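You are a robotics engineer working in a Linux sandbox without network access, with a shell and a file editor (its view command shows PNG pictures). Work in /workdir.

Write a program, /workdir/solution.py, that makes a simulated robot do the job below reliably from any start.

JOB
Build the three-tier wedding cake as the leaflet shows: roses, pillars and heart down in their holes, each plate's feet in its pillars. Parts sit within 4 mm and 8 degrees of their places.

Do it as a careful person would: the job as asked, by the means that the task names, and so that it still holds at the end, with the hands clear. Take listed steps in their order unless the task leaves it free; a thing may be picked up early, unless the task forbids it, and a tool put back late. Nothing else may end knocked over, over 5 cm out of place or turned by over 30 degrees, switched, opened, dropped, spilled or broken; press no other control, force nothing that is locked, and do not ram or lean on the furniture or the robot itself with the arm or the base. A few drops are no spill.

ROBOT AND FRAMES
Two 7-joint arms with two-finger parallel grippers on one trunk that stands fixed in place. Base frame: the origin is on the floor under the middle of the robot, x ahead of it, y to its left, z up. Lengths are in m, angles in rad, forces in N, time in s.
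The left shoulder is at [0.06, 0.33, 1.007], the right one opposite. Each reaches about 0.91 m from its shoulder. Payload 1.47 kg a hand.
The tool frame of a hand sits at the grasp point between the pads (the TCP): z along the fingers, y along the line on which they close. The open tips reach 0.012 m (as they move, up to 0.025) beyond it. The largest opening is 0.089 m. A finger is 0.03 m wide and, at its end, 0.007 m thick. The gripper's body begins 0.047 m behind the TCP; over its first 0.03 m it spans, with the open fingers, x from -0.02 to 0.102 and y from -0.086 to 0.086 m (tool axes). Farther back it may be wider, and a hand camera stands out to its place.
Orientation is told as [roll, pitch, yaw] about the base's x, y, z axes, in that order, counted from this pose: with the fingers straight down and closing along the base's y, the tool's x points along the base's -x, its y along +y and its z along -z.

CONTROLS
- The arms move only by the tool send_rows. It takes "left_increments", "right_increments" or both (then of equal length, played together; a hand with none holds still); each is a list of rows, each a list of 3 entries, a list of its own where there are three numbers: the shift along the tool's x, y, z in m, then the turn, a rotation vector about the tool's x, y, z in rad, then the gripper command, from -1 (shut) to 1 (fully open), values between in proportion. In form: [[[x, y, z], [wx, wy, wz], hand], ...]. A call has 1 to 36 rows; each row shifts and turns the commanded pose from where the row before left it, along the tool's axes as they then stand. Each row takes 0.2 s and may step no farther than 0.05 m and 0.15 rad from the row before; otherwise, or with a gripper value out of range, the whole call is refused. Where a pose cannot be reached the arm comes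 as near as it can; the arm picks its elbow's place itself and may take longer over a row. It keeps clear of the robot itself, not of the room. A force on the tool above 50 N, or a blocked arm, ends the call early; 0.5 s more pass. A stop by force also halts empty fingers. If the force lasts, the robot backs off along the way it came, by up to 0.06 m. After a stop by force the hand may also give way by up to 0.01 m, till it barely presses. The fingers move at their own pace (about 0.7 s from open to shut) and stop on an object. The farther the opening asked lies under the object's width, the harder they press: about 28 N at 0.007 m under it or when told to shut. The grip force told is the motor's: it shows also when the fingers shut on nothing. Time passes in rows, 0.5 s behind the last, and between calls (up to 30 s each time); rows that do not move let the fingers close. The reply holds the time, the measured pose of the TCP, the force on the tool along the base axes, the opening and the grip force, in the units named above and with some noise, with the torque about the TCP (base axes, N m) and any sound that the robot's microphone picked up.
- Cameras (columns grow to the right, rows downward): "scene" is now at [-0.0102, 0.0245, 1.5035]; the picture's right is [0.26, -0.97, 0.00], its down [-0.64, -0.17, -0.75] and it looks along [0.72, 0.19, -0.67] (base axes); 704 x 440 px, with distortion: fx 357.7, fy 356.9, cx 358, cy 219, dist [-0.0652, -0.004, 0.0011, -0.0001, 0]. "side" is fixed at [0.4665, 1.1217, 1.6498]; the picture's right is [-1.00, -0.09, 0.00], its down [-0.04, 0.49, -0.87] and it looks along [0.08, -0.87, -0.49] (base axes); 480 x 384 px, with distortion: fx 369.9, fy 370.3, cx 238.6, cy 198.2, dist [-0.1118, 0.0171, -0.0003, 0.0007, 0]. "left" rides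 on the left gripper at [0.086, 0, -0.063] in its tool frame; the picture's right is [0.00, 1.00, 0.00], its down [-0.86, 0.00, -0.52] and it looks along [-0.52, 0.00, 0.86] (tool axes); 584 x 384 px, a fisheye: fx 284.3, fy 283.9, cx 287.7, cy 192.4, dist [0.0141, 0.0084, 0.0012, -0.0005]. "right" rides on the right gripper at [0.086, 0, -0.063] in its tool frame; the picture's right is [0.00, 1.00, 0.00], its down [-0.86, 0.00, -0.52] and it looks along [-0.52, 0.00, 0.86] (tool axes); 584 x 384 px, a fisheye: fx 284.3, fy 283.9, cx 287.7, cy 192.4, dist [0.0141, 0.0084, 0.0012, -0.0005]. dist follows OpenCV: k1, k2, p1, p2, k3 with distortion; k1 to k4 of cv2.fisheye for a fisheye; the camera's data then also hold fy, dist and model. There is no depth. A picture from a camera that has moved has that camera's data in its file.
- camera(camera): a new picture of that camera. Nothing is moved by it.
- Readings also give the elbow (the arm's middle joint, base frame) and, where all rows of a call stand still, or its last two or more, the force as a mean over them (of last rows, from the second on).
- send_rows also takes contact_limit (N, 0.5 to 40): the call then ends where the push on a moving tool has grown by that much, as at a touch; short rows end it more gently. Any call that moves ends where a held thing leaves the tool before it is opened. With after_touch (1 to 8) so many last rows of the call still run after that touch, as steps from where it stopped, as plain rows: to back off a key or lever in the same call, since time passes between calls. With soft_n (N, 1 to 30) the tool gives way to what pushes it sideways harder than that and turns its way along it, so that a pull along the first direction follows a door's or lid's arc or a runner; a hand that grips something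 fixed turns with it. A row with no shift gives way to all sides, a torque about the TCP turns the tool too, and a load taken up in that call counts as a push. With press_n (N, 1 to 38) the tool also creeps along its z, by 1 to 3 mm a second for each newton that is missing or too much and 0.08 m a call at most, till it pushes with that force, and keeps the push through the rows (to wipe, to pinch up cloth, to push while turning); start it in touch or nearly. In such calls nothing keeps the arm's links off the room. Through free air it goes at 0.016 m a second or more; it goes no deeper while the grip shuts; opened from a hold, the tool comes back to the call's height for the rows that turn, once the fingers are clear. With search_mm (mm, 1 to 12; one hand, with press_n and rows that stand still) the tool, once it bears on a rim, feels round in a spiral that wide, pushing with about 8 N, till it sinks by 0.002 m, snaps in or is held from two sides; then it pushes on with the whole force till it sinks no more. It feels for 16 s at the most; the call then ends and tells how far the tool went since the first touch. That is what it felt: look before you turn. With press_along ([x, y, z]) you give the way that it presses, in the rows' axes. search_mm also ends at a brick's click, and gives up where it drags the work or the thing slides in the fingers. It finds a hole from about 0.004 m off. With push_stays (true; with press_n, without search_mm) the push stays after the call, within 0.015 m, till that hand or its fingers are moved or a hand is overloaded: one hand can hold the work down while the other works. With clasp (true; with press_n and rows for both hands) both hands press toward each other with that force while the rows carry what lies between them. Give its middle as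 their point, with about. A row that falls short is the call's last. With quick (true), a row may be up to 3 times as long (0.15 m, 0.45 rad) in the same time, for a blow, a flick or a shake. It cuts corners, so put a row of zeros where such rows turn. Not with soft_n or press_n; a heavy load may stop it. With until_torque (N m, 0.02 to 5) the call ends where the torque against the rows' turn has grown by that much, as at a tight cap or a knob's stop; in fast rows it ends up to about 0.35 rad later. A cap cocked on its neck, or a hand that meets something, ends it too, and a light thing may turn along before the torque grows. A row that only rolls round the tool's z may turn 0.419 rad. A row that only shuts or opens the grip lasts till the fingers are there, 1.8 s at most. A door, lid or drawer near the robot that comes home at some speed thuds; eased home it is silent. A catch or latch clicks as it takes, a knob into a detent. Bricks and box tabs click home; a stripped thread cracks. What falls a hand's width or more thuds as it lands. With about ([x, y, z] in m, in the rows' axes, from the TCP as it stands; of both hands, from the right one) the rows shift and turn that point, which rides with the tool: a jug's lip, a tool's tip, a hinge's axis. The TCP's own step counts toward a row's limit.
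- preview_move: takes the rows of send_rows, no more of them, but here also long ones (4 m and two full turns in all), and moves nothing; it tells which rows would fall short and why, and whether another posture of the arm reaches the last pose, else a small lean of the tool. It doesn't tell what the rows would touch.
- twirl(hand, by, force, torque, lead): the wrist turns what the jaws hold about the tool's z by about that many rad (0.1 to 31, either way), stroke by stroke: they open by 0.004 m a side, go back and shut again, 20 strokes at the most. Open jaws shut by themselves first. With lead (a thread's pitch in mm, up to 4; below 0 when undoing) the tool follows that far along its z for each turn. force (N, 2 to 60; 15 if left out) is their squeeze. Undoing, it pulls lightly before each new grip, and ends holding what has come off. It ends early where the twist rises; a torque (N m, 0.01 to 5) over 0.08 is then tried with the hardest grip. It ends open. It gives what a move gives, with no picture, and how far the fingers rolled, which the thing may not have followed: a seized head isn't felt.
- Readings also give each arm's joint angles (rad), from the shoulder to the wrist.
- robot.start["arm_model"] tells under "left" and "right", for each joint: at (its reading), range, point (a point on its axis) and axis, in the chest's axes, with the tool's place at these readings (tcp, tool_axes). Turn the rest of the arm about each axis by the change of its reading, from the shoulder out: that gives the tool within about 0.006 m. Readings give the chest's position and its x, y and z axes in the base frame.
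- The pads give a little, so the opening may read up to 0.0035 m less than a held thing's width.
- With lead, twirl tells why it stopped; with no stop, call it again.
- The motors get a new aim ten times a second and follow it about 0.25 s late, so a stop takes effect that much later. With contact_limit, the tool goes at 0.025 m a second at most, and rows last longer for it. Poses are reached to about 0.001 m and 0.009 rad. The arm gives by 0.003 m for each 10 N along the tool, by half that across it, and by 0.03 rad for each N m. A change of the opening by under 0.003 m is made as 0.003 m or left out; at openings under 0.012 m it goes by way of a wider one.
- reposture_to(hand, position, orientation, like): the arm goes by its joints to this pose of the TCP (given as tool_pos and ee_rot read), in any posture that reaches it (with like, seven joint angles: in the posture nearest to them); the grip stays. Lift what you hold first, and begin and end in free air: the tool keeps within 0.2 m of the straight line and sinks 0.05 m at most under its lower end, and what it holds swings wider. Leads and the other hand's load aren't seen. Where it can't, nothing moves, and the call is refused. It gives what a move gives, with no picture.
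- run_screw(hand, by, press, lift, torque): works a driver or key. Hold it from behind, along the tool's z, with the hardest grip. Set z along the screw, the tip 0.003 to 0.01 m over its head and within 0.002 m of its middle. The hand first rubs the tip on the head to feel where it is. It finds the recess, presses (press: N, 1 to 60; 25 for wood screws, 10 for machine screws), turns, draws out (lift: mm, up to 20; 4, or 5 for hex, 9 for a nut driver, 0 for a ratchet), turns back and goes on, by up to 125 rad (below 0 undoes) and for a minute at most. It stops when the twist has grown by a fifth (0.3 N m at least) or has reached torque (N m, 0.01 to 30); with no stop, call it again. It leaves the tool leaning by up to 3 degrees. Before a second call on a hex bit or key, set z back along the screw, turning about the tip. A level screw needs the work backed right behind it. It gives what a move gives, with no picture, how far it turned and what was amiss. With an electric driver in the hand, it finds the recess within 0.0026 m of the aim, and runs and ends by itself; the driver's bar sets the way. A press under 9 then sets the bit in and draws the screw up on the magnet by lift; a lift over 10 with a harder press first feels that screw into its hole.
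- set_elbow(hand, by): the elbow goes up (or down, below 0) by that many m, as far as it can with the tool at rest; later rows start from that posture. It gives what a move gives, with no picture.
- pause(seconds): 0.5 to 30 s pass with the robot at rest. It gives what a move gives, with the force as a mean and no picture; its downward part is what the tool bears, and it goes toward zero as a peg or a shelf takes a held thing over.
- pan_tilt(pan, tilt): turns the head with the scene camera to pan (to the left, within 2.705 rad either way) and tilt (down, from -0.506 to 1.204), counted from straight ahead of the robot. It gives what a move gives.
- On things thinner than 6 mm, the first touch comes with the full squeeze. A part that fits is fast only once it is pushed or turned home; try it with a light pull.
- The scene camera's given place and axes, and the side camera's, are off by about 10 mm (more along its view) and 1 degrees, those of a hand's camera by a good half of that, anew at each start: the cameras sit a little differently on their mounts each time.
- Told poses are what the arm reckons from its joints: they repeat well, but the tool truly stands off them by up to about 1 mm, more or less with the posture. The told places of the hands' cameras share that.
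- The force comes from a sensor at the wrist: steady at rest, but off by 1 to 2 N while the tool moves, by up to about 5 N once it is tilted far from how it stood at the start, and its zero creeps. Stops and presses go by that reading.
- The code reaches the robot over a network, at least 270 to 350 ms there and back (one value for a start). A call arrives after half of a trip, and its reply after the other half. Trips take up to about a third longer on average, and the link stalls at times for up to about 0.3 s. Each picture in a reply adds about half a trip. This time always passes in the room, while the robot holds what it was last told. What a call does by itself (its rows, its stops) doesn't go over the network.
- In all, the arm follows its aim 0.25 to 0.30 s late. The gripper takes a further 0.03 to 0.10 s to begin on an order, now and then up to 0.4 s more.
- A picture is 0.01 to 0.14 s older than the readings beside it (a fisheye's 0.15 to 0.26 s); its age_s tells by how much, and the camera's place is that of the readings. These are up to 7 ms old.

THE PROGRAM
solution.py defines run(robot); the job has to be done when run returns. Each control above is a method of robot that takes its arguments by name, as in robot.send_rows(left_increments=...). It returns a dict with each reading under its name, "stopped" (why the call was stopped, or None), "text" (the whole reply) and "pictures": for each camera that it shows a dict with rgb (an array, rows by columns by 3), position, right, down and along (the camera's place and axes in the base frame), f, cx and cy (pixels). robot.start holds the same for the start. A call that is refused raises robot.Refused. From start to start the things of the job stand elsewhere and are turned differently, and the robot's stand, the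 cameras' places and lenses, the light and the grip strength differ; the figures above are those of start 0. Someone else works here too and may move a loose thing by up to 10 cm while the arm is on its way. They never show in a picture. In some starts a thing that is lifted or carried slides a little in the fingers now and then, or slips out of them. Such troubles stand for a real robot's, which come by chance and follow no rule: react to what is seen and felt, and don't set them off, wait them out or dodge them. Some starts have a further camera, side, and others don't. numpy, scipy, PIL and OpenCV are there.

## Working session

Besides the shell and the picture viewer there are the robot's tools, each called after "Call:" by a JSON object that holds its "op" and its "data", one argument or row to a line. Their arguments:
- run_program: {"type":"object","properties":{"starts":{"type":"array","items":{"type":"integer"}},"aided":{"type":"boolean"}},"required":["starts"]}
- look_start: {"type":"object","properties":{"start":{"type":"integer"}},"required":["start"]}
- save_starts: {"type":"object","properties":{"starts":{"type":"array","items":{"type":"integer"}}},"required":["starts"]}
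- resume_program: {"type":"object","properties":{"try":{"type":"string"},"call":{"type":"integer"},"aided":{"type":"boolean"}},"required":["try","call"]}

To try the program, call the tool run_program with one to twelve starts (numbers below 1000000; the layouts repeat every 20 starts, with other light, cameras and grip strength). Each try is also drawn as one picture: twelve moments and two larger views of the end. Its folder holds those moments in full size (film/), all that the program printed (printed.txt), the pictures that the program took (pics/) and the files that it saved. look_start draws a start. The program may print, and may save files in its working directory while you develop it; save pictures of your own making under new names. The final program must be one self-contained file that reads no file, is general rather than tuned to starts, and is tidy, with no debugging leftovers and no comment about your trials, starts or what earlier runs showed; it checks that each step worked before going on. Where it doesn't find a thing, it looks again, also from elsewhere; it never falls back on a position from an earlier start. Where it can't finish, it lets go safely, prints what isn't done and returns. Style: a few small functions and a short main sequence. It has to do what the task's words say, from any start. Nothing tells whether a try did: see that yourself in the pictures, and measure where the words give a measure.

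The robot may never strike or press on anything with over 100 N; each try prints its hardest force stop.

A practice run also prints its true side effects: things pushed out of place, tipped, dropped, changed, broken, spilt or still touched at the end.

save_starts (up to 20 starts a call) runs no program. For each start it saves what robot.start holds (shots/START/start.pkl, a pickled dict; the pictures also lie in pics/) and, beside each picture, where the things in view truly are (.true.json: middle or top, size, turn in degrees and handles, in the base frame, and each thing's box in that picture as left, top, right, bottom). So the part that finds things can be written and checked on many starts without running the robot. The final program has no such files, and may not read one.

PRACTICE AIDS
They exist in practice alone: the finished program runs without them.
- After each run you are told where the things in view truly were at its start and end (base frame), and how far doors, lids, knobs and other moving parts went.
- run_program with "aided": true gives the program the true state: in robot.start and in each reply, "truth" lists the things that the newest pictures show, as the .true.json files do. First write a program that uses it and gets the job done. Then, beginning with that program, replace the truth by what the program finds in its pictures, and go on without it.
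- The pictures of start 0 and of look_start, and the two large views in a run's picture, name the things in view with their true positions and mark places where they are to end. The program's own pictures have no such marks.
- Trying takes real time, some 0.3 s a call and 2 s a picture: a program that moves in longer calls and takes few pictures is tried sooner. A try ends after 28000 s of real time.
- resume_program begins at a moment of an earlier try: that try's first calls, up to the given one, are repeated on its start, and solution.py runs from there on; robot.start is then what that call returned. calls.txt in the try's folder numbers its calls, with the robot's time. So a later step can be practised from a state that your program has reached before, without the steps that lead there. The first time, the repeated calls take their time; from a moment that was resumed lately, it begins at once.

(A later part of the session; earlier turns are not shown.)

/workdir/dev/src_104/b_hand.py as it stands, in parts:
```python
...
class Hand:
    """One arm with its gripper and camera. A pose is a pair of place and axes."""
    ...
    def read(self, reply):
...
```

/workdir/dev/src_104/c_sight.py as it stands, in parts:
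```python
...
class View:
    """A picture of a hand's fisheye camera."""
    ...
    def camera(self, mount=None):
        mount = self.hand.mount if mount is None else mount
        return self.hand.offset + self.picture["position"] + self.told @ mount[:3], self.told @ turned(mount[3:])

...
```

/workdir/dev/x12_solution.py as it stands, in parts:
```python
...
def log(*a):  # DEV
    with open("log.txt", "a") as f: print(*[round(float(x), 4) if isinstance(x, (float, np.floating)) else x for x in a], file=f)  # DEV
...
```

```bash
cd /workdir && cat mk.sh && cat src/z_dev.py && ls src shots | head -60; python - <<'E'
import json,glob
f=sorted(glob.glob('/workdir/shots/*/pics/*scene.true.json'))[0]
print(open(f).read()[:1200])
E
```

```text
#!/bin/bash
# mk.sh [final|extra.py]
cd /workdir/src
if [ "$1" = final ]; then cat [a-y]_*.py | grep -v '# DEV$' > ../solution.py; else cat [a-z]_*.py $1 > ../solution.py; fi
cd ..; python -c "import solution"; wc -l solution.py


import pickle  # DEV
np.set_printoptions(precision=4, suppress=True, linewidth=220)  # DEV
KEPT = [0]  # DEV
def log(*a):  # DEV
    with open("log.txt", "a") as f: print(*[round(float(x), 4) if isinstance(x, (float, np.floating)) else x for x in a], file=f)  # DEV
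def keep(hand, view):  # DEV
    KEPT[0] += 1; log("   picture", KEPT[0], hand.name)  # DEV
    pickle.dump(dict(picture=view.picture, name=hand.name, pose=hand.pose, gap=hand.gap, mount=hand.mount, offset=hand.offset, white=hand.white), open("v%03d.pkl" % KEPT[0], "wb"))  # DEV
RESUME = None  # DEV
def checkpoint(hands, name):  # DEV
    sc = hands[0].scene  # DEV
    d = dict(mat=sc.mat, stands=sc.stands, tiers=[(t.kind.name, t.at, t.axes, t.placed, {n: k.name for n, k in t.pegs.items()}) for t in sc.tiers.values()], pegs=[(p.kind.name, p.at, p.yaw) for p in sc.pegs],  # DEV
             hands=[(h.mount, h.offset, h.white, h.opening, h.arm.__dict__) for h in hands])  # DEV
    pickle.dump(d, open("state_%s.pkl" % name.replace(" ", "_"), "wb")); log("CHECKPOINT", name, max(h.reply["clock"] for h in hands))  # DEV
def resumed(robot):  # DEV
    import base64; d = pickle.loads(base64.b64decode(RESUME)); sc = Scene(); sc.mat, sc.stands = d["mat"], d["stands"]  # DEV
    K = {k.name: k for k in (RED, PINK, YELLOW, LONG, SHORT, HEART, BOTTOM, MIDDLE, TOP)}  # DEV
    for n, at, axes, placed, pegs in d["tiers"]: t = sc.tiers[K[n]] = Tier(K[n], at, 0); t.axes, t.placed, t.pegs = axes, placed, {i: K[k] for i, k in pegs.items()}; t.handled = placed and n != BOTTOM.name  # DEV
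    for n, at, yaw in d["pegs"]: p = Peg(K[n], at); p.yaw = yaw; sc.pegs.append(p)  # DEV
    sc.stands = [s for s in sc.stands if s[2] != 0.035] + [(*t.at[:2], t.kind.riser, sc.mat + RISER_HEIGHT) for t in sc.tiers.values() if not t.placed]  # DEV
    hands, reply = [], robot.pause(seconds=0.5)  # DEV
    for name, (mount, offset, white, opening, arm) in zip(("left", "right"), d["hands"]):  # DEV
        h = Hand.__new__(Hand); h.robot, h.name, h.scene, h.mount, h.offset, h.white, h.opening = robot, name, sc, mount, offset, white, opening  # DEV
        h.calibrated = True; h.arm = Arm.__new__(Arm); h.arm.__dict__ = arm; h.side = h.arm.side; h.load, h.load_points = None, np.zeros((0, 3)); h.read(reply); h.goal = h.pose; hands.append(h)  # DEV
    return hands  # DEV
def run_resumed(robot):  # DEV
    hands = resumed(robot); scene = hands[0].scene  # DEV
    for attempt in range(ATTEMPTS):  # DEV
        try:  # DEV
            if attempt: survey(hands, scene, attempt)  # DEV
            build(hands, scene); break  # DEV
        except (Trouble, robot.Refused) as trouble:  # DEV
            print("Trouble:", trouble); log("TROUBLE", trouble)  # DEV
            for hand in hands: hand.look()  # DEV
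            robot.camera(camera="scene")  # DEV
        finally:  # DEV
            withdraw(robot, hands)  # DEV
    report(scene)  # DEV
shots:
0
1
10
11
12
13
14
15
16
17
18
19
2
3
4
5
6
7
8
9

src:
a_model.py
b_hand.py
c_sight.py
d_work.py
e_tier.py
x1.py
x10.py
x11.py
x12.py
x13.py
x14.py
x15.py
x16.py
x17.py
x18.py
x19.py
x2.py
x20.py
x20.tpl
x21.py
x22.py
x23.py
x24.py
x25.py
x26.py
x3.py
x4.py
x5.py
x6.py
x7.py
x8.py
x9.py
z_dev.py
{"time_s": 0.0, "things": [{"name": "bottom cake tier", "centre": [0.777, 0.056, 0.779], "size": [0.24, 0.24, 0.083], "yaw": -90.0, "tilt": 0, "foot_top_z": [0.738, 0.821], "box": [376, 197, 457, 269]}, {"name": "pink sugar rose", "centre": [0.626, -0.348, 0.762], "size": [0.032, 0.032, 0.041], "yaw": -90.0, "tilt": 0, "foot_top_z": [0.741, 0.782], "box": [563, 295, 575, 307]}, {"name": "pink sugar rose", "centre": [0.626, -0.288, 0.762], "size": [0.032, 0.032, 0.041], "yaw": -90.0, "tilt": 0, "foot_top_z": [0.741, 0.782], "box": [538, 289, 551, 302]}, {"name": "pink sugar rose", "centre": [0.626, -0.228, 0.762], "size": [0.032, 0.032, 0.041], "yaw": -90.0, "tilt": 0, "foot_top_z": [0.741, 0.782], "box": [514, 284, 526, 297]}, {"name": "pink sugar rose", "centre": [0.627, -0.168, 0.762], "size": [0.032, 0.032, 0.041], "yaw": -90.0, "tilt": 0, "foot_top_z": [0.741, 0.782], "box": [489, 280, 501, 292]}, {"name": "large red sugar rose", "centre": [0.627, -0.108, 0.765], "size": [0.042, 0.042, 0.048], "yaw": -90.0, "tilt": 0, "foot_top_z": [0.741, 0.789], "box": [464, 273, 479, 288]}, {"name": "long pillar", "centre": [0.683, 0.232, 0.783], "size": [0.026, 0.026, 0.088], "yaw": -90.0, 
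```

```bash
cd /workdir && cat > src/x27.py <<'E'
_read = Hand.read
def read(self, reply):
    _read(self, reply)
    for t in (reply.get("truth") or []):
        if "bottom" in t["name"]: log("TRUTH", t["centre"], t["yaw"], reply["clock"])
Hand.read = read
def look(self):
    r = self.robot.camera(camera=self.name)
    for t in (r.get("truth") or []):
        if "bottom" in t["name"]: log("TRUTH", t["centre"], t["yaw"], r["clock"])
    return View(r["pictures"][self.name], self)
Hand.look = look
E
./mk.sh x27.py
```

```text
1524 solution.py
```

Call:
{"op": "run_program", "data": {
  "starts": [463284,52181,35807],
  "aided": true
}}

```text
start 463284: the program crashed; ended at 35 s after 17 calls; force stops 0; side effects: none; picture: runs/105_start463284/film.png
truly, at the start (base frame, m): bottom cake tier middle [0.777, 0.035, 0.779], turned -90.0 degrees; pink sugar rose middle [0.627, -0.37, 0.762], turned -90.0 degrees; pink sugar rose middle [0.627, -0.31, 0.762], turned -90.0 degrees; pink sugar rose middle [0.627, -0.25, 0.762], turned -90.0 degrees; pink sugar rose middle [0.627, -0.19, 0.762], turned -90.0 degrees; large red sugar rose middle [0.627, -0.13, 0.765], turned -90.0 degrees; long pillar middle [0.682, 0.21, 0.783], turned -90.0 degrees; long pillar middle [0.682, 0.272, 0.783], turned -90.0 degrees; long pillar middle [0.682, 0.334, 0.783], turned -90.0 degrees; long pillar middle [0.682, 0.396, 0.783], turned -90.0 degrees; middle cake tier middle [0.822, 0.3, 0.79], turned -90.0 degrees; small yellow sugar rose middle [0.697, -0.37, 0.76], turned -90.0 degrees; small yellow sugar rose middle [0.697, -0.31, 0.76], turned -90.0 degrees; small yellow sugar rose middle [0.697, -0.25, 0.76], turned -90.0 degrees; small yellow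 sugar rose middle [0.697, -0.19, 0.76], turned -90.0 degrees; short pillar middle [0.617, 0.21, 0.773], turned -90.0 degrees
truly, at the end (base frame, m): bottom cake tier middle [0.777, 0.035, 0.779], turned -90.0 degrees; pink sugar rose middle [0.627, -0.37, 0.762], turned -90.0 degrees; pink sugar rose middle [0.627, -0.31, 0.762], turned -90.0 degrees; pink sugar rose middle [0.627, -0.25, 0.762], turned -90.0 degrees; pink sugar rose middle [0.627, -0.19, 0.762], turned -90.0 degrees; large red sugar rose middle [0.627, -0.13, 0.765], turned -90.0 degrees; long pillar middle [0.682, 0.21, 0.783], turned -90.0 degrees; long pillar middle [0.682, 0.272, 0.783], turned -90.0 degrees; long pillar middle [0.682, 0.334, 0.783], turned -90.0 degrees; long pillar middle [0.682, 0.396, 0.783], turned -90.0 degrees; middle cake tier middle [0.822, 0.3, 0.79], turned -90.0 degrees; small yellow sugar rose middle [0.697, -0.37, 0.76], turned -90.0 degrees; small yellow sugar rose middle [0.697, -0.31, 0.76], turned -90.0 degrees; small yellow sugar rose middle [0.697, -0.25, 0.76], turned -90.0 degrees; small yellow sugar rose middle [0.697, -0.19, 0.76], turned -90.0 degrees; short pillar middle [0.617, 0.21, 0.773], turned -90.0 degrees
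Traceback (most recent call last):
  File "solution.py", line 1462, in run
    survey(hands, scene, attempt)
    ~~~~~~^^^^^^^^^^^^^^^^^^^^^^^
  File "solution.py", line 841, in survey
    views += overview(hand, attempt)
             ~~~~~~~~^^^^^^^^^^^^^^^
  File "solution.py", line 746, in overview
    views.append(hand.look())
                 ~~~~~~~~~^^
  File "solution.py", line 1522, in look
    if "bottom" in t["name"]: log("TRUTH", t["centre"], t["yaw"], r["clock"])
                                                                  ~^^^^^^^^^
KeyError: 'clock'

start 52181: the program crashed; ended at 34 s after 17 calls; force stops 0; side effects: none; picture: runs/105_start52181/film.png
truly, at the start (base frame, m): bottom cake tier middle [0.775, 0.032, 0.779], turned -91.0 degrees; pink sugar rose middle [0.619, -0.371, 0.762], turned -91.0 degrees; pink sugar rose middle [0.62, -0.311, 0.762], turned -91.0 degrees; pink sugar rose middle [0.621, -0.251, 0.762], turned -91.0 degrees; pink sugar rose middle [0.622, -0.191, 0.762], turned -91.0 degrees; large red sugar rose middle [0.623, -0.131, 0.765], turned -91.0 degrees; long pillar middle [0.682, 0.208, 0.783], turned -91.0 degrees; long pillar middle [0.683, 0.27, 0.783], turned -91.0 degrees; long pillar middle [0.684, 0.332, 0.783], turned -91.0 degrees; long pillar middle [0.684, 0.394, 0.783], turned -91.0 degrees; middle cake tier middle [0.823, 0.296, 0.79], turned -91.0 degrees; small yellow sugar rose middle [0.689, -0.372, 0.76], turned -91.0 degrees; small yellow sugar rose middle [0.69, -0.312, 0.76], turned -91.0 degrees; small yellow sugar rose middle [0.691, -0.252, 0.76], turned -91.0 degrees; small yellow sugar rose middle [0.692, -0.192, 0.76], turned -91.0 degrees; short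 pillar middle [0.617, 0.209, 0.773], turned -91.0 degrees
truly, at the end (base frame, m): bottom cake tier middle [0.775, 0.032, 0.779], turned -91.0 degrees; pink sugar rose middle [0.619, -0.371, 0.762], turned -91.0 degrees; pink sugar rose middle [0.62, -0.311, 0.762], turned -91.0 degrees; pink sugar rose middle [0.621, -0.251, 0.762], turned -91.0 degrees; pink sugar rose middle [0.622, -0.191, 0.762], turned -91.0 degrees; large red sugar rose middle [0.623, -0.131, 0.765], turned -91.0 degrees; long pillar middle [0.682, 0.208, 0.783], turned -91.0 degrees; long pillar middle [0.683, 0.27, 0.783], turned -91.0 degrees; long pillar middle [0.684, 0.332, 0.783], turned -91.0 degrees; long pillar middle [0.684, 0.394, 0.783], turned -91.0 degrees; middle cake tier middle [0.823, 0.296, 0.79], turned -91.0 degrees; small yellow sugar rose middle [0.689, -0.372, 0.76], turned -91.0 degrees; small yellow sugar rose middle [0.69, -0.312, 0.76], turned -91.0 degrees; small yellow sugar rose middle [0.691, -0.252, 0.76], turned -91.0 degrees; small yellow sugar rose middle [0.692, -0.192, 0.76], turned -91.0 degrees; short pillar middle [0.617, 0.209, 0.773], turned -91.0 degrees
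Traceback (most recent call last):
  File "solution.py", line 1462, in run
    survey(hands, scene, attempt)
    ~~~~~~^^^^^^^^^^^^^^^^^^^^^^^
  File "solution.py", line 841, in survey
    views += overview(hand, attempt)
             ~~~~~~~~^^^^^^^^^^^^^^^
  File "solution.py", line 746, in overview
    views.append(hand.look())
                 ~~~~~~~~~^^
  File "solution.py", line 1522, in look
    if "bottom" in t["name"]: log("TRUTH", t["centre"], t["yaw"], r["clock"])
                                                                  ~^^^^^^^^^
KeyError: 'clock'

start 35807: the program crashed; ended at 35 s after 17 calls; force stops 0; side effects: none; picture: runs/105_start35807/film.png
truly, at the start (base frame, m): bottom cake tier middle [0.783, 0.051, 0.779], turned -89.0 degrees; pink sugar rose middle [0.64, -0.357, 0.762], turned -89.0 degrees; pink sugar rose middle [0.639, -0.297, 0.762], turned -89.0 degrees; pink sugar rose middle [0.638, -0.237, 0.762], turned -89.0 degrees; pink sugar rose middle [0.637, -0.177, 0.762], turned -89.0 degrees; large red sugar rose middle [0.636, -0.117, 0.765], turned -89.0 degrees; long pillar middle [0.684, 0.224, 0.783], turned -89.0 degrees; long pillar middle [0.683, 0.286, 0.783], turned -89.0 degrees; long pillar middle [0.682, 0.348, 0.783], turned -89.0 degrees; long pillar middle [0.681, 0.41, 0.783], turned -89.0 degrees; middle cake tier middle [0.822, 0.316, 0.79], turned -89.0 degrees; small yellow sugar rose middle [0.71, -0.356, 0.76], turned -89.0 degrees; small yellow sugar rose middle [0.709, -0.296, 0.76], turned -89.0 degrees; small yellow sugar rose middle [0.708, -0.236, 0.76], turned -89.0 degrees; small yellow sugar rose middle [0.707, -0.176, 0.76], turned -89.0 degrees; short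 pillar middle [0.619, 0.222, 0.773], turned -89.0 degrees
truly, at the end (base frame, m): bottom cake tier middle [0.783, 0.051, 0.779], turned -89.0 degrees; pink sugar rose middle [0.64, -0.357, 0.762], turned -89.0 degrees; pink sugar rose middle [0.639, -0.297, 0.762], turned -89.0 degrees; pink sugar rose middle [0.638, -0.237, 0.762], turned -89.0 degrees; pink sugar rose middle [0.637, -0.177, 0.762], turned -89.0 degrees; large red sugar rose middle [0.636, -0.117, 0.765], turned -89.0 degrees; long pillar middle [0.684, 0.224, 0.783], turned -89.0 degrees; long pillar middle [0.683, 0.286, 0.783], turned -89.0 degrees; long pillar middle [0.682, 0.348, 0.783], turned -89.0 degrees; long pillar middle [0.681, 0.41, 0.783], turned -89.0 degrees; middle cake tier middle [0.822, 0.316, 0.79], turned -89.0 degrees; small yellow sugar rose middle [0.71, -0.356, 0.76], turned -89.0 degrees; small yellow sugar rose middle [0.709, -0.296, 0.76], turned -89.0 degrees; small yellow sugar rose middle [0.708, -0.236, 0.76], turned -89.0 degrees; small yellow sugar rose middle [0.707, -0.176, 0.76], turned -89.0 degrees; short pillar middle [0.619, 0.222, 0.773], turned -89.0 degrees
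Traceback (most recent call last):
  File "solution.py", line 1462, in run
    survey(hands, scene, attempt)
    ~~~~~~^^^^^^^^^^^^^^^^^^^^^^^
  File "solution.py", line 841, in survey
    views += overview(hand, attempt)
             ~~~~~~~~^^^^^^^^^^^^^^^
  File "solution.py", line 746, in overview
    views.append(hand.look())
                 ~~~~~~~~~^^
  File "solution.py", line 1522, in look
    if "bottom" in t["name"]: log("TRUTH", t["centre"], t["yaw"], r["clock"])
                                                                  ~^^^^^^^^^
KeyError: 'clock'
```

```bash
cd /workdir && sed -i 's/, r\["clock"\])/)/; s/, reply\["clock"\])/)/' src/x27.py && cat src/x27.py && ./mk.sh x27.py
```

```text
_read = Hand.read
def read(self, reply):
    _read(self, reply)
    for t in (reply.get("truth") or []):
        if "bottom" in t["name"]: log("TRUTH", t["centre"], t["yaw"])
Hand.read = read
def look(self):
    r = self.robot.camera(camera=self.name)
    for t in (r.get("truth") or []):
        if "bottom" in t["name"]: log("TRUTH", t["centre"], t["yaw"])
    return View(r["pictures"][self.name], self)
Hand.look = look
1524 solution.py
```

Call:
{"op": "run_program", "data": {
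  "starts": [463284,52181,35807],
  "aided": true
}}

```text
start 463284: the program ran to its end; ended at 818 s after 456 calls; force stops 0; side effects: none; picture: runs/106_start463284/film.png
truly, at the start (base frame, m): bottom cake tier middle [0.777, 0.035, 0.779], turned -90.0 degrees; pink sugar rose middle [0.627, -0.37, 0.762], turned -90.0 degrees; pink sugar rose middle [0.627, -0.31, 0.762], turned -90.0 degrees; pink sugar rose middle [0.627, -0.25, 0.762], turned -90.0 degrees; pink sugar rose middle [0.627, -0.19, 0.762], turned -90.0 degrees; large red sugar rose middle [0.627, -0.13, 0.765], turned -90.0 degrees; long pillar middle [0.682, 0.21, 0.783], turned -90.0 degrees; long pillar middle [0.682, 0.272, 0.783], turned -90.0 degrees; long pillar middle [0.682, 0.334, 0.783], turned -90.0 degrees; long pillar middle [0.682, 0.396, 0.783], turned -90.0 degrees; middle cake tier middle [0.822, 0.3, 0.79], turned -90.0 degrees; small yellow sugar rose middle [0.697, -0.37, 0.76], turned -90.0 degrees; small yellow sugar rose middle [0.697, -0.31, 0.76], turned -90.0 degrees; small yellow sugar rose middle [0.697, -0.25, 0.76], turned -90.0 degrees; small yellow sugar rose middle [0.697, -0.19, 0.76], turned -90.0 degrees; short pillar middle [0.617, 0.21, 0.773], turned -90.0 degrees
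truly, at the end (base frame, m): bottom cake tier middle [0.777, 0.035, 0.779], turned -90.0 degrees; pink sugar rose middle [0.698, 0.035, 0.822], turned -90.0 degrees; pink sugar rose middle [0.777, -0.045, 0.822], turned -90.0 degrees; pink sugar rose middle [0.778, 0.114, 0.822], turned -91.0 degrees; pink sugar rose middle [0.857, 0.035, 0.822], turned -90.0 degrees; large red sugar rose middle [0.778, 0.035, 0.825], turned -90.0 degrees; long pillar middle [0.74, 0.072, 0.843], turned -90.0 degrees; long pillar middle [0.74, -0.002, 0.843], turned -89.0 degrees; long pillar middle [0.814, 0.072, 0.843], turned -90.0 degrees; long pillar middle [0.814, -0.002, 0.843], turned -89.0 degrees; middle cake tier middle [0.778, 0.036, 0.913], turned -90.0 degrees; small yellow sugar rose middle [0.726, 0.036, 0.945], turned -93.0 degrees; small yellow sugar rose middle [0.778, -0.016, 0.945], turned -91.0 degrees; small yellow sugar rose middle [0.778, 0.088, 0.945], turned -87.0 degrees; short pillar middle [0.753, 0.061, 0.958], turned -89.0 degrees; short pillar middle [0.752, 0.01, 0.958], turned -89.0 degrees
The cake is built.

start 52181: the program ran to its end; ended at 1154 s after 669 calls; force stops 0; side effects: none; picture: runs/106_start52181/film.png
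truly, at the start (base frame, m): bottom cake tier middle [0.775, 0.032, 0.779], turned -91.0 degrees; pink sugar rose middle [0.619, -0.371, 0.762], turned -91.0 degrees; pink sugar rose middle [0.62, -0.311, 0.762], turned -91.0 degrees; pink sugar rose middle [0.621, -0.251, 0.762], turned -91.0 degrees; pink sugar rose middle [0.622, -0.191, 0.762], turned -91.0 degrees; large red sugar rose middle [0.623, -0.131, 0.765], turned -91.0 degrees; long pillar middle [0.682, 0.208, 0.783], turned -91.0 degrees; long pillar middle [0.683, 0.27, 0.783], turned -91.0 degrees; long pillar middle [0.684, 0.332, 0.783], turned -91.0 degrees; long pillar middle [0.684, 0.394, 0.783], turned -91.0 degrees; middle cake tier middle [0.823, 0.296, 0.79], turned -91.0 degrees; small yellow sugar rose middle [0.689, -0.372, 0.76], turned -91.0 degrees; small yellow sugar rose middle [0.69, -0.312, 0.76], turned -91.0 degrees; small yellow sugar rose middle [0.691, -0.252, 0.76], turned -91.0 degrees; small yellow sugar rose middle [0.692, -0.192, 0.76], turned -91.0 degrees; short pillar middle [0.617, 0.209, 0.773], turned -91.0 degrees
truly, at the end (base frame, m): bottom cake tier middle [0.775, 0.032, 0.779], turned -91.0 degrees; pink sugar rose middle [0.696, 0.033, 0.822], turned -91.0 degrees; pink sugar rose middle [0.774, -0.047, 0.822], turned -91.0 degrees; pink sugar rose middle [0.776, 0.111, 0.822], turned -92.0 degrees; pink sugar rose middle [0.853, 0.031, 0.822], turned -96.0 degrees; large red sugar rose middle [0.775, 0.032, 0.825], turned -90.0 degrees; long pillar middle [0.739, 0.069, 0.843], turned -90.0 degrees; long pillar middle [0.738, -0.004, 0.843], turned -90.0 degrees; long pillar middle [0.812, 0.068, 0.843], turned -90.0 degrees; long pillar middle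 [0.811, -0.006, 0.843], turned -90.0 degrees; middle cake tier middle [0.775, 0.032, 0.913], turned -91.0 degrees; small yellow sugar rose middle [0.723, 0.033, 0.945], turned -91.0 degrees; small yellow sugar rose middle [0.774, -0.02, 0.945], turned -91.0 degrees; small yellow sugar rose middle [0.776, 0.084, 0.945], turned -90.0 degrees; short pillar middle [0.75, 0.057, 0.958], turned -89.0 degrees; short pillar middle [0.749, 0.006, 0.958], turned -90.0 degrees
Trouble: the long pillar did not go into its hole
The cake is built.

start 35807: the program ran to its end; ended at 842 s after 464 calls; force stops 0; side effects: none; picture: runs/106_start35807/film.png
truly, at the start (base frame, m): bottom cake tier middle [0.783, 0.051, 0.779], turned -89.0 degrees; pink sugar rose middle [0.64, -0.357, 0.762], turned -89.0 degrees; pink sugar rose middle [0.639, -0.297, 0.762], turned -89.0 degrees; pink sugar rose middle [0.638, -0.237, 0.762], turned -89.0 degrees; pink sugar rose middle [0.637, -0.177, 0.762], turned -89.0 degrees; large red sugar rose middle [0.636, -0.117, 0.765], turned -89.0 degrees; long pillar middle [0.684, 0.224, 0.783], turned -89.0 degrees; long pillar middle [0.683, 0.286, 0.783], turned -89.0 degrees; long pillar middle [0.682, 0.348, 0.783], turned -89.0 degrees; long pillar middle [0.681, 0.41, 0.783], turned -89.0 degrees; middle cake tier middle [0.822, 0.316, 0.79], turned -89.0 degrees; small yellow sugar rose middle [0.71, -0.356, 0.76], turned -89.0 degrees; small yellow sugar rose middle [0.709, -0.296, 0.76], turned -89.0 degrees; small yellow sugar rose middle [0.708, -0.236, 0.76], turned -89.0 degrees; small yellow sugar rose middle [0.707, -0.176, 0.76], turned -89.0 degrees; short pillar middle [0.619, 0.222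, 0.773], turned -89.0 degrees
truly, at the end (base frame, m): bottom cake tier middle [0.783, 0.051, 0.779], turned -89.0 degrees; pink sugar rose middle [0.704, 0.05, 0.822], turned -89.0 degrees; pink sugar rose middle [0.784, -0.029, 0.822], turned -92.0 degrees; pink sugar rose middle [0.781, 0.13, 0.822], turned -90.0 degrees; pink sugar rose middle [0.862, 0.053, 0.822], turned -89.0 degrees; large red sugar rose middle [0.783, 0.051, 0.825], turned -89.0 degrees; long pillar middle [0.745, 0.087, 0.843], turned -88.0 degrees; long pillar middle [0.747, 0.013, 0.843], turned -88.0 degrees; long pillar middle [0.819, 0.088, 0.843], turned -88.0 degrees; long pillar middle [0.82, 0.014, 0.843], turned -89.0 degrees; middle cake tier middle [0.783, 0.05, 0.913], turned -88.0 degrees; small yellow sugar rose middle [0.731, 0.049, 0.945], turned -89.0 degrees; small yellow sugar rose middle [0.784, -0.001, 0.945], turned -90.0 degrees; small yellow sugar rose middle [0.781, 0.102, 0.945], turned -88.0 degrees; short pillar middle [0.757, 0.074, 0.958], turned -87.0 degrees; short pillar middle [0.759, 0.024, 0.958], turned -87.0 degrees
The cake is built.
```

```bash
cd /workdir && cp dev/final_f.py solution.py; f=runs/106_start52181/log.txt; grep -n -E '^===|TROUBLE|CHECKPOINT' $f | cut -c1-150; n=$(grep -n TROUBLE $f | head -1 | cut -d: -f1); s=$(awk -v n=$n 'NR<n && /^===/{k=NR} END{print k}' $f); sed -n "${s},$((s+60))p" $f | sed -E 's/ q \[[^]]*\]//' | cut -c1-210
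```

```text
126:=== peg pink rose [ 0.622  -0.1905  0.7601] -> [0.8545 0.0308 0.8201]
163:=== peg pink rose [ 0.622  -0.2505  0.7601] -> [0.7767 0.1109 0.8201]
205:=== peg red rose [ 0.6235 -0.1305  0.7601] -> [0.7756 0.0319 0.8201]
244:=== peg pink rose [ 0.6205 -0.3105  0.7601] -> [ 0.7744 -0.0471  0.8201]
281:=== peg pink rose [ 0.6205 -0.369   0.7601] -> [0.6966 0.0331 0.8201]
323:CHECKPOINT pink rose 243.0
324:=== peg long pillar [0.682  0.2085 0.7601] -> [ 0.8118 -0.0054  0.8201]
800:TROUBLE the long pillar did not go into its hole
871:CHECKPOINT pink rose 596.7
872:=== peg long pillar [0.682  0.2085 0.7601] -> [ 0.8118 -0.0054  0.8201]
911:=== peg long pillar [0.682  0.2085 0.7601] -> [0.8129 0.0681 0.8201]
948:=== peg long pillar [0.682  0.2085 0.7601] -> [ 0.7383 -0.0043  0.8201]
985:=== peg long pillar [0.682  0.2085 0.7601] -> [0.7393 0.0692 0.8201]
1020:CHECKPOINT long pillar 726.9
1021:=== tier middle tier
1102:CHECKPOINT middle tier 792.0
1103:=== peg yellow rose [ 0.6925 -0.1935  0.7601] -> [0.8272 0.0303 0.9461]
1148:=== peg yellow rose [ 0.6925 -0.252   0.7601] -> [0.776  0.0831 0.9461]
1185:=== peg yellow rose [ 0.691  -0.3105  0.7601] -> [ 0.7744 -0.0209  0.9461]
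1222:=== peg yellow rose [ 0.6895 -0.3705  0.7601] -> [0.7232 0.0319 0.9461]
1259:CHECKPOINT yellow rose 929.0
1260:=== peg short pillar [0.6175 0.2085 0.7601] -> [0.8002 0.0052 0.9461]
1312:=== peg short pillar [0.6175 0.2085 0.7601] -> [0.801  0.0562 0.9461]
1347:=== peg short pillar [0.6175 0.2085 0.7601] -> [0.7493 0.006  0.9461]
1384:=== peg short pillar [0.6175 0.2085 0.7601] -> [0.7501 0.0569 0.9461]
1419:CHECKPOINT short pillar 1052.9
1420:=== tier top tier
1488:CHECKPOINT top tier 1103.5
1489:=== peg heart [ 0.6925 -0.132   0.7601] -> [0.775  0.0313 1.0481]
1536:CHECKPOINT heart 1142.7
=== peg long pillar [0.682  0.2085 0.7601] -> [ 0.8118 -0.0054  0.8201]
plan left [ 57.    -21.833 -21.833] [12.1, 14.8] [0.685  0.3945 0.7601]
TRUTH [0.775, 0.032, 0.779] -91.0
right rows 1 at [0.7035 0.0371 0.9094] err [ 0.0831 -0.6197 -0.0438] F [ 0.9 -0.1  0.5] gap 0.0423 t 245.2 G 0.0 
TRUTH [0.775, 0.032, 0.779] -91.0
right reposture [ 0.6594 -0.4706  0.9378] err [-0.6136 -0.562   0.7128] dq 0.01 gap 0.0423 t 247.8 
TRUTH [0.775, 0.032, 0.779] -91.0
right rows 1 at [ 0.6603 -0.4706  0.9374] err [ 0.2864 -0.562   0.3128] F [ 0.7 -0.2  0.5] gap 0.0423 t 248.9 G 0.1 
TRUTH [0.775, 0.032, 0.779] -91.0
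left rows 1 at [0.6604 0.4701 0.9639] err [ 0.35    0.1    -0.2089] F [ 0.8 -1.7 -2.1] gap 0.0 t 250.4 G 23.3 
TRUTH [0.775, 0.032, 0.779] -91.0
left reposture [0.6909 0.3962 0.9647] err [-0.1176 -0.3304  0.5911] dq 0.14 gap 0.0 t 252.9 
TRUTH [0.775, 0.032, 0.779] -91.0
left rows 3 at [0.6912 0.3961 0.8634] err [ 0.1824 -0.4304 -0.7089] F [ 1.3 -2.4 -3.1] gap 0.0 t 254.6 G 22.1 
TRUTH [0.775, 0.032, 0.779] -91.0
left rows 1 at [0.6911 0.3962 0.8636] err [-0.0088 -0.1152 -0.1545] F [ 1.2 -2.4 -3. ] gap 0.0369 t 256.0 G 0.0 
TRUTH [0.775, 0.032, 0.779] -91.0
socket 0.8518 [-0.8 -0.8  0. ]
TRUTH [0.775, 0.032, 0.779] -91.0
left rows 6 at [0.6738 0.3973 0.8163] err [-0.189  -0.4909  0.1911] F [ 0.9 -2.6 -2.9] gap 0.0369 t 258.5 G 0.1 
TRUTH [0.775, 0.032, 0.779] -91.0
left rows 1 at [0.6737 0.3973 0.8164] err [-0.1945 -0.2455  0.1955] F [ 1.  -2.6 -2.9] gap 0.0228 t 259.8 G 28.2 
TRUTH [0.775, 0.032, 0.779] -91.0
TRUTH [0.775, 0.032, 0.779] -91.0
left rows 4 at [0.6735 0.3976 0.8509] err [-0.3945  0.0545  0.6955] F [ 1.2 -2.6 -3.3] gap 0.0228 t 261.8 G 28.2 
TRUTH [0.775, 0.032, 0.779] -91.0
left rows 6 at [0.6729 0.3978 1.0553] err [-0.7973  0.2273 -0.2522] F [ 1.4 -2.5 -3.3] gap 0.0228 t 265.2 G 27.8 
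TRUTH [0.775, 0.032, 0.779] -91.0
left reposture [0.7323 0.0278 1.0555] err [ 0.6235  1.0898 -0.0522] dq 0.0 gap 0.0228 t 269.4 
TRUTH [0.775, 0.032, 0.779] -91.0
left rows 4 at [0.7322 0.0267 0.9411] err [ 0.5235 -0.0102  0.7423] F [ 1.  -2.4 -3.4] gap 0.0228 t 271.8 G 28.0 
TRUTH [0.775, 0.032, 0.779] -91.0
refresh 2 [-0.1741 -0.1126 -0.0787] -0.9205 [-0.1  0.1  0.1 -0.1]
TRUTH [0.775, 0.032, 0.779] -91.0
left rows 7 at [ 0.8005 -0.0018  0.9033] err [-0.5658 -0.4496  0.021 ] F [ 1.3 -2.4 -2.9] gap 0.0228 t 274.6 G 28.0 
try [ 0. -0.  0.]
TRUTH [0.775, 0.032, 0.779] -91.0
left rows 19 at [ 0.8008 -0.0019  0.8954] err [-0.2658 -0.5496 20.121 ] F [ 1.  -2.4 -2.5] gap 0.0228 t 277.2 G 28.3 stopped in row 9 (left hand): the force on the tool changed by as much as was asked; the comm
probe long pillar [0. 0. 0.] short 19.121 [-0.3  0.   0.4]
TRUTH [0.775, 0.032, 0.779] -91.0
left rows 1 at [ 0.8008 -0.0019  0.8954] err [ 0.1175 -0.3881 -0.0037] F [ 0.8 -2.2 -2.8] gap 0.0228 t 278.2 G 28.4 
TRUTH [0.775, 0.032, 0.779] -91.0
left rows 14 at [ 0.8007 -0.0018  0.8953] err [-0.1858 -0.4496 20.021 ] F [ 0.8 -2.1 -2.4] gap 0.0228 t 279.9 G 27.8 stopped in row 4 (left hand): the force on the tool changed by as much as was asked; the comm
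probe long pillar [-0.18  0.    0.  ] short 19.021 [-0.5  0.3  0.5]
TRUTH [0.775, 0.032, 0.779] -91.0
left rows 3 at [ 0.8006 -0.0047  0.9031] err [-0.4658 -0.3496 -0.179 ] F [ 1.2 -2.3 -3. ] gap 0.0228 t 281.3 G 28.1 
try [ 0. -3.  0.]
TRUTH [0.775, 0.032, 0.779] -91.0
left rows 19 at [ 0.8008 -0.0046  0.8956] err [-0.2658 -0.2496 20.321 ] F [ 1.5 -2.7 -2.5] gap 0.0228 t 283.8 G 28.2 stopped in row 9 (left hand): the force on the tool changed by as much as was asked; the comm
probe long pillar [0. 0. 0.] short 19.321 [ 0.3 -0.4  0.5]
TRUTH [0.775, 0.032, 0.779] -91.0
left rows 1 at [ 0.8008 -0.0046  0.8956] err [-0.2762  0.1177 -0.0016] F [ 1.4 -2.6 -2.6] gap 0.0228 t 284.9 G 27.9 
TRUTH [0.775, 0.032, 0.779] -91.0
left rows 14 at [ 0.8008 -0.0046  0.8956] err [-0.4458 -0.0096 20.321 ] F [ 1.2 -2.4 -2. ] gap 0.0228 t 286.6 G 27.8 stopped in row 5 (left hand): the force on the tool changed by as much as was asked; the comm
probe long pillar [ 0.18 -0.24  0.  ] short 19.321 [ 0.  -0.1  1. ]
TRUTH [0.775, 0.032, 0.779] -91.0
left rows 3 at [ 0.804  -0.0026  0.9033] err [0.3361 0.2504 0.021 ] F [ 1.  -2.6 -3.4] gap 0.0228 t 288.0 G 28.0 
try [ 2.5981 -1.5     0.    ]
TRUTH [0.775, 0.032, 0.779] -91.0
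left rows 19 at [ 0.8041 -0.0023  0.8953] err [ 0.4361  0.5504 20.021 ] F [ 1.3 -2.3 -2.5] gap 0.0228 t 290.5 G 27.6 stopped in row 8 (left hand): the force on the tool changed by as much as was asked; the comm
probe long pillar [0. 0. 0.] short 19.021 [0.3 0.3 0.9]
```

```bash
cd /workdir && for r in 463284 35807 52181; do echo == $r; grep -E '^===|^try|^probe' runs/106_start$r/log.txt | awk '/^===/{if(n>1||p>3)print name,"tries",n,"probes",p; name=$0;n=0;p=0} /^try/{n++} /^probe/{p++} END{if(n>1||p>3)print name,"tries",n,"probes",p}' | cut -c1-160; done
```

```text
== 463284
== 35807
=== peg pink rose [ 0.64   -0.2955  0.7604] -> [ 0.7851 -0.029   0.8204] tries 2 probes 2
== 52181
=== peg long pillar [0.682  0.2085 0.7601] -> [ 0.8118 -0.0054  0.8201] tries 40 probes 79
```

```bash
cd /workdir && f=runs/106_start52181/log.txt; sed -n '324,800p' $f | grep -E '^try|^probe' | awk '/^try/{printf "\n%s ",$0} /^probe/{sub(/.*short/,"");printf "| %s",$0}' | cut -c1-140; echo; sed -n '745,800p' $f | grep -v TRUTH | sed -E 's/ q \[[^]]*\]//' | cut -c1-170; ls runs/106_start52181/pics | grep png | tr '\n' ' '
```

```text
try [ 0. -0.  0.] |  19.121 [-0.3  0.   0.4]|  19.021 [-0.5  0.3  0.5]
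try [ 0. -3.  0.] |  19.321 [ 0.3 -0.4  0.5]|  19.321 [ 0.  -0.1  1. ]
try [ 2.5981 -1.5     0.    ] |  19.021 [0.3 0.3 0.9]|  19.021 [0.2 0.2 1.3]
try [2.5981 1.5    0.    ] |  19.421 [0.3 0.2 1.1]|  19.321 [-0.1  0.2  0.9]
try [0. 3. 0.] |  19.221 [0.2 0.2 0.7]|  19.221 [ 0.1 -0.1  1. ]
try [-2.5981  1.5     0.    ] |  19.121 [-0.1 -0.1  0.8]|  19.121 [ 0.  -0.2  1.1]
try [-2.5981 -1.5     0.    ] |  19.321 [ 0.  -0.2  0.9]|  19.321 [ 0.1 -0.3  1. ]
try [ 0.  -5.7  0. ] |  19.521 [ 0.3 -0.2  0.8]|  19.521 [0.1 0.1 1.1]
try [ 2.85   -4.9363  0.    ] |  19.421 [ 0.2 -0.1  1. ]|  19.421 [ 0.  -0.1  1. ]
try [ 4.9363 -2.85    0.    ] |  19.321 [ 0.2 -0.1  0.7]|  19.321 [0.1 0.1 1. ]
try [5.7 0.  0. ] |  19.421 [0.1 0.4 0.7]|  19.421 [0.  0.  0.7]
try [4.9363 2.85   0.    ] |  19.421 [ 0.4 -0.2  1. ]|  19.421 [0.3 0.  1.1]
try [2.85   4.9363 0.    ] |  19.421 [0.1 0.1 0.5]|  19.421 [0.  0.1 0.9]
try [0.  5.7 0. ] |  19.321 [-0.1 -0.3  0.4]|  19.321 [-0.1 -0.2  0.4]
try [-2.85    4.9363  0.    ] |  19.321 [ 0.2 -0.2  0.6]|  19.321 [ 0.1 -0.1  0.3]
try [-4.9363  2.85    0.    ] |  19.421 [ 0.  -0.3  0.7]|  19.421 [-0.3 -0.2  0.9]
try [-5.7  0.   0. ] |  19.321 [0.1 0.  0.6]|  19.321 [0.1 0.1 1. ]
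try [-4.9363 -2.85    0.    ] |  19.221 [-0.2 -0.2  0.7]|  19.221 [-0.2 -0.3  0.7]
try [-2.85   -4.9363  0.    ] |  19.221 [0.1 0.  0.7]|  19.221 [ 0.1 -0.1  0.8]
try [ 0.  -8.4  0. ] |  19.321 [0.1 0.  0.9]|  19.321 [ 0.2 -0.1  0.9]
try [ 2.873  -7.8934  0.    ] |  19.321 [0.4 0.1 0.7]|  19.321 [0.3 0.2 0.8]
try [ 5.3994 -6.4348  0.    ] |  19.321 [0.4 0.  0.9]|  19.421 [ 0.  -0.1  1. ]
try [ 7.2746 -4.2     0.    ] |  19.221 [ 0.  -0.1  0.8]|  19.221 [-0.2  0.   0.9]
try [ 8.2724 -1.4586  0.    ] |  19.221 [-0.3  0.2  0.7]|  18.921 [-0.1  0.3  0.9]
try [8.2724 1.4586 0.    ] |  19.121 [-0.1  0.   1.1]|  19.121 [-0.1 -0.1  1.2]
try [7.2746 4.2    0.    ] |  19.121 [ 0.1 -0.2  1.2]|  19.121 [ 0.  -0.3  1.1]
try [5.3994 6.4348 0.    ] |  19.221 [ 0.3 -0.1  1.1]|  19.221 [0.2 0.  1.1]
try [2.873  7.8934 0.    ] |  19.221 [ 0.3 -0.2  0.8]|  19.221 [ 0.1 -0.1  0.9]
try [0.  8.4 0. ] |  19.221 [0.  0.  0.7]|  19.221 [ 0.1 -0.1  0.9]
try [-2.873   7.8934  0.    ] |  19.221 [-0.1 -0.1  0.9]|  19.221 [ 0.  -0.1  1.2]
try [-5.3994  6.4348  0.    ] |  19.221 [ 0.4 -0.2  0.8]|  19.221 [0.1 0.  1. ]
try [-7.2746  4.2     0.    ] |  19.321 [ 0.3 -0.2  0.8]|  19.321 [ 0.2 -0.2  0.8]
try [-8.2724  1.4586  0.    ] |  19.021 [ 0.1 -0.1  0.4]|  19.021 [0.  0.2 0.7]
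try [-8.2724 -1.4586  0.    ] |  19.221 [ 0.2 -0.3  0.9]|  19.221 [ 0.1 -0.2  1.1]
try [-7.2746 -4.2     0.    ] |  19.221 [ 0.1 -0.1  0.6]|  19.221 [ 0.  -0.2  0.9]
try [-5.3994 -6.4348  0.    ] |  19.121 [ 0.1 -0.1  1. ]|  19.121 [-0.1  0.2  1.4]
try [-2.873  -7.8934  0.    ] |  19.321 [0.2 0.3 0.8]|  19.321 [0.2 0.5 0.7]
try [ 0. -0.  0.] |  19.6423 [-0.2 -0.2  0.6]|  19.6423 [-0.4 -0.1  1. ]
try [ 0. -3.  0.] |  19.6423 [ 0.  -0.1  0.9]|  19.6423 [ 0.  -0.2  0.6]
try [ 2.5981 -1.5     0.    ] |  -0.3577 [ 0.1 -0.1  0. ]

left rows 19 at [ 0.7966 -0.0075  0.8954] err [ 0.9336  0.2852 20.121 ] F [ 1.2 -2.6 -2.5] gap 0.0228 t 511.8 G 28.0 stopped in row 9 (left hand): the force on the tool c
probe long pillar [0. 0. 0.] short 19.121 [ 0.1 -0.1  1. ]
left rows 1 at [ 0.7966 -0.0075  0.8954] err [ 0.717   0.1338 -0.0068] F [ 1.1 -2.5 -2.7] gap 0.0228 t 512.8 G 28.0 
left rows 14 at [ 0.7967 -0.0075  0.8954] err [ 0.9736  0.3452 20.121 ] F [ 1.  -2.3 -2.1] gap 0.0228 t 514.5 G 27.3 stopped in row 4 (left hand): the force on the tool c
probe long pillar [ 0.06 -0.06  0.  ] short 19.121 [-0.1  0.2  1.4]
left rows 3 at [ 0.7985 -0.0089  0.9029] err [ 0.3072  0.3438 -0.379 ] F [ 1.3 -3.  -3.2] gap 0.0228 t 515.9 G 28.1 
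try [-2.873  -7.8934  0.    ]
left rows 19 at [ 0.7986 -0.0093  0.8956] err [ 0.4072 -0.0562 20.321 ] F [ 1.5 -2.7 -2.4] gap 0.0228 t 518.5 G 27.7 stopped in row 9 (left hand): the force on the tool c
probe long pillar [0. 0. 0.] short 19.321 [0.2 0.3 0.8]
left rows 1 at [ 0.7986 -0.0093  0.8956] err [ 0.175  -0.3618 -0.0005] F [ 1.4 -2.6 -2.8] gap 0.0228 t 519.5 G 27.8 
left rows 14 at [ 0.799  -0.0095  0.8956] err [ 0.6872 -0.4362 20.321 ] F [ 1.5 -2.5 -2.5] gap 0.0228 t 521.2 G 28.2 stopped in row 5 (left hand): the force on the tool c
probe long pillar [0.12 0.18 0.  ] short 19.321 [0.2 0.5 0.7]
left rows 5 at [ 0.7988 -0.0096  1.0543] err [ 0.375  -0.6618 -1.0577] F [ 1.1 -2.4 -3.3] gap 0.0228 t 525.4 G 27.7 
left reposture [0.6736 0.3978 1.0546] err [-0.1117 -0.102  -0.7577] dq 0.03 gap 0.0228 t 528.8 
left rows 6 at [0.6735 0.398  0.8514] err [-0.2117  0.098   1.0423] F [ 1.1 -2.4 -3.4] gap 0.0228 t 531.6 G 27.6 
left rows 3 at [0.6736 0.3984 0.8437] err [-0.1117  0.498   0.3423] F [ 1.4 -2.5 -3.2] gap 0.0228 t 533.0 G 27.7 
try [ 0. -0.  0.]
left rows 19 at [0.6736 0.3983 0.836 ] err [-0.1117  0.398  20.6423] F [ 1.2 -2.7 -2.6] gap 0.0228 t 535.3 G 28.1 stopped in row 8 (left hand): the force on the tool chan
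probe long pillar [0. 0. 0.] short 19.6423 [-0.2 -0.2  0.6]
left rows 1 at [0.6736 0.3983 0.836 ] err [ 0.0492  0.3355 -0.002 ] F [ 1.1 -2.6 -2.9] gap 0.0228 t 536.3 G 27.7 
left rows 14 at [0.6737 0.3981 0.836 ] err [ 0.1083  0.318  20.6423] F [ 1.  -2.6 -2.2] gap 0.0228 t 537.9 G 28.4 stopped in row 4 (left hand): the force on the tool chan
probe long pillar [-0.12 -0.12  0.  ] short 19.6423 [-0.4 -0.1  1. ]
left rows 3 at [0.6742 0.3947 0.8433] err [ 0.4883 -0.202  -0.0577] F [ 1.2 -2.4 -3.2] gap 0.0228 t 539.3 G 28.0 
try [ 0. -3.  0.]
left rows 19 at [0.6741 0.3946 0.836 ] err [ 0.3883 -0.302  20.6423] F [ 1.2 -2.5 -2.3] gap 0.0228 t 541.7 G 27.6 stopped in row 8 (left hand): the force on the tool chan
probe long pillar [0. 0. 0.] short 19.6423 [ 0.  -0.1  0.9]
left rows 1 at [0.6741 0.3946 0.836 ] err [ 0.2081 -0.1675 -0.0026] F [ 1.4 -2.4 -2.7] gap 0.0228 t 542.7 G 27.9 
left rows 14 at [0.6742 0.3946 0.836 ] err [ 0.4883 -0.242  20.6423] F [ 1.2 -2.6 -2.6] gap 0.0228 t 544.3 G 27.6 stopped in row 4 (left hand): the force on the tool chan
probe long pillar [ 0.   -0.06  0.  ] short 19.6423 [ 0.  -0.2  0.6]
left rows 3 at [0.6759 0.3962 0.843 ] err [-0.4098 -0.202  -0.3577] F [ 1.1 -2.5 -3.1] gap 0.0228 t 545.9 G 28.2 
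try [ 2.5981 -1.5     0.    ]
left rows 19 at [0.6764 0.3963 0.816 ] err [ 0.0902 -0.102   0.6423] F [ 1.2 -2.6 -3.1] gap 0.0224 t 550.5 G 27.8 
probe long pillar [0. 0. 0.] short -0.3577 [ 0.1 -0.1  0. ]
left rows 1 at [0.6764 0.3963 0.816 ] err [ 0.0902 -0.102   0.6423] F [ 1.2 -2.7 -3. ] gap 0.0364 t 551.7 G 0.0 
TROUBLE the long pillar did not go into its hole
000_left.png 000_right.png 000_scene.png 000_side.png 011_left.png 014_left.png 018_left.png 021_left.png 024_left.png 027_left.png 029_left.png 032_left.png 034_left.png 043_right.png 046_right.png 050_right.png 054_right.png 056_right.png 059_right.png 061_right.png 064_right.png 066_right.png 075_right.png 079_right.png 085_right.png 091_right.png 096_right.png 099_right.png 106_right.png 114_right.png 120_right.png 123_right.png 129_right.png 135_right.png 139_right.png 143_right.png 148_right.png 154_right.png 159_right.png 162_right.png 168_right.png 176_right.png 185_left.png 188_left.png 194_left.png 370_left.png 371_right.png 372_scene.png 383_left.png 386_left.png 389_left.png 395_right.png 398_right.png 401_right.png 408_left.png 411_left.png 417_left.png 422_left.png 426_left.png 429_left.png 435_left.png 440_left.png 444_left.png 447_left.png 453_left.png 458_left.png 462_left.png 465_left.png 469_left.png 475_left.png 481_right.png 482_left.png 490_left.png 496_left.png 499_left.png 507_left.png 508_right.png 510_right.png 514_right.png 516_right.png 525_right.png 528_right.png 533_right.png 538_right.png 542_right.png 545_right.png 551_right.png 556_right.png 560_right.png 563_right.png 568_right.png 573_right.png 578_right.png 581_right.png 586_right.png 591_right.png 600_left.png 603_left.png 612_left.png 617_left.png 621_left.png 624_left.png 628_left.png 634_left.png 638_left.png 641_left.png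 646_left.png 651_left.png 655_left.png 658_left.png 662_left.png 668_left.png 675_left.png 676_right.png 683_right.png 689_right.png 690_left.png 692_left.png 696_left.png 698_left.png 708_right.png 711_right.png 716_right.png 721_right.png 
```

```bash
cd /workdir && cat > dev/probes.py <<'E'
import glob,re,numpy as np,collections
rows=[];N=collections.Counter()
for f in sorted(glob.glob('/workdir/runs/*/log.txt')):
    run=int(f.split('/')[-2].split('_')[0])
    if run<40: continue
    seq=None; kind=None
    def end():
        global seq
        if seq:
            N[kind]+=1
            if len(seq)>1 or len(seq[0][1])>1: rows.append((f.split('/')[-2],kind,seq))
        seq=None
    for l in open(f):
        if l.startswith('=== '): end(); kind=' '.join(l.split('[')[0].split()[2:])
        if l.startswith('try ['):
            o=[float(x) for x in l.split('[')[1].split(']')[0].split()][:2]
            if np.hypot(*o)<0.01: end(); seq=[]
            if seq is not None: seq.append((o,[]))
        if l.startswith('probe') and seq: seq[-1][1].append(float(l.split('short')[1].split()[0]))
    end()
print(N,sum(N.values()))
for r,k,s in rows:
    print('%-20s %-13s tries %2d last %s'%(r,k,len(s),np.round(s[-1][0],1)),'first',np.round(s[0][1],1),'last',np.round(s[-1][1],1))
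E
python dev/probes.py
```

```text
Traceback (most recent call last):
  File "/workdir/dev/probes.py", line 19, in <module>
    if l.startswith('probe') and seq: seq[-1][1].append(float(l.split('short')[1].split()[0]))
                                                        ~~~~~^^^^^^^^^^^^^^^^^^^^^^^^^^^^^^^^
ValueError: could not convert string to float: 'pillar'
```

```bash
cd /workdir && python - <<'E'
import glob
d='runs/104_start463284/'
pics=sorted(f.split('/')[-1] for f in glob.glob(d+'pics/*.png') if '000_' not in f)
calls=[l.split() for l in open(d+'calls.txt')]
cams=[c for c in calls if c[-1]=='camera']
print(len(pics),len(cams))
for p,c in zip(pics,cams):
    if 340<int(p[:3])<400: print(p,c)
E
sed -n '322,342p' runs/104_start463284/calls.txt; ls runs/104_start463284/film
```

```text
84 84
342_right.png ['295', '539.0', 's', 'camera']
348_right.png ['300', '549.4', 's', 'camera']
352_right.png ['304', '558.9', 's', 'camera']
359_right.png ['311', '575.7', 's', 'camera']
365_right.png ['316', '586.1', 's', 'camera']
373_left.png ['324', '600.3', 's', 'camera']
381_left.png ['331', '616.5', 's', 'camera']
386_left.png ['336', '627.4', 's', 'camera']
390_left.png ['340', '634.0', 's', 'camera']
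398_left.png ['347', '644.9', 's', 'camera']
322 598.6 s send_rows
323 599.9 s send_rows
324 600.3 s camera
325 602.6 s send_rows
326 603.9 s send_rows
327 605.6 s send_rows
328 610.4 s send_rows
329 614.4 s reposture_to
330 616.1 s send_rows
331 616.5 s camera
332 619.0 s send_rows
333 623.7 s send_rows
334 624.9 s send_rows
335 627.0 s send_rows
336 627.4 s camera
337 629.7 s send_rows
338 632.1 s reposture_to
339 633.6 s send_rows
340 634.0 s camera
341 636.3 s send_rows
342 638.1 s send_rows
00_0s.png
01_37s.png
02_61s.png
03_104s.png
04_150s.png
05_208s.png
06_258s.png
07_358s.png
08_495s.png
09_643s.png
10_715s.png
11_817s.png
```

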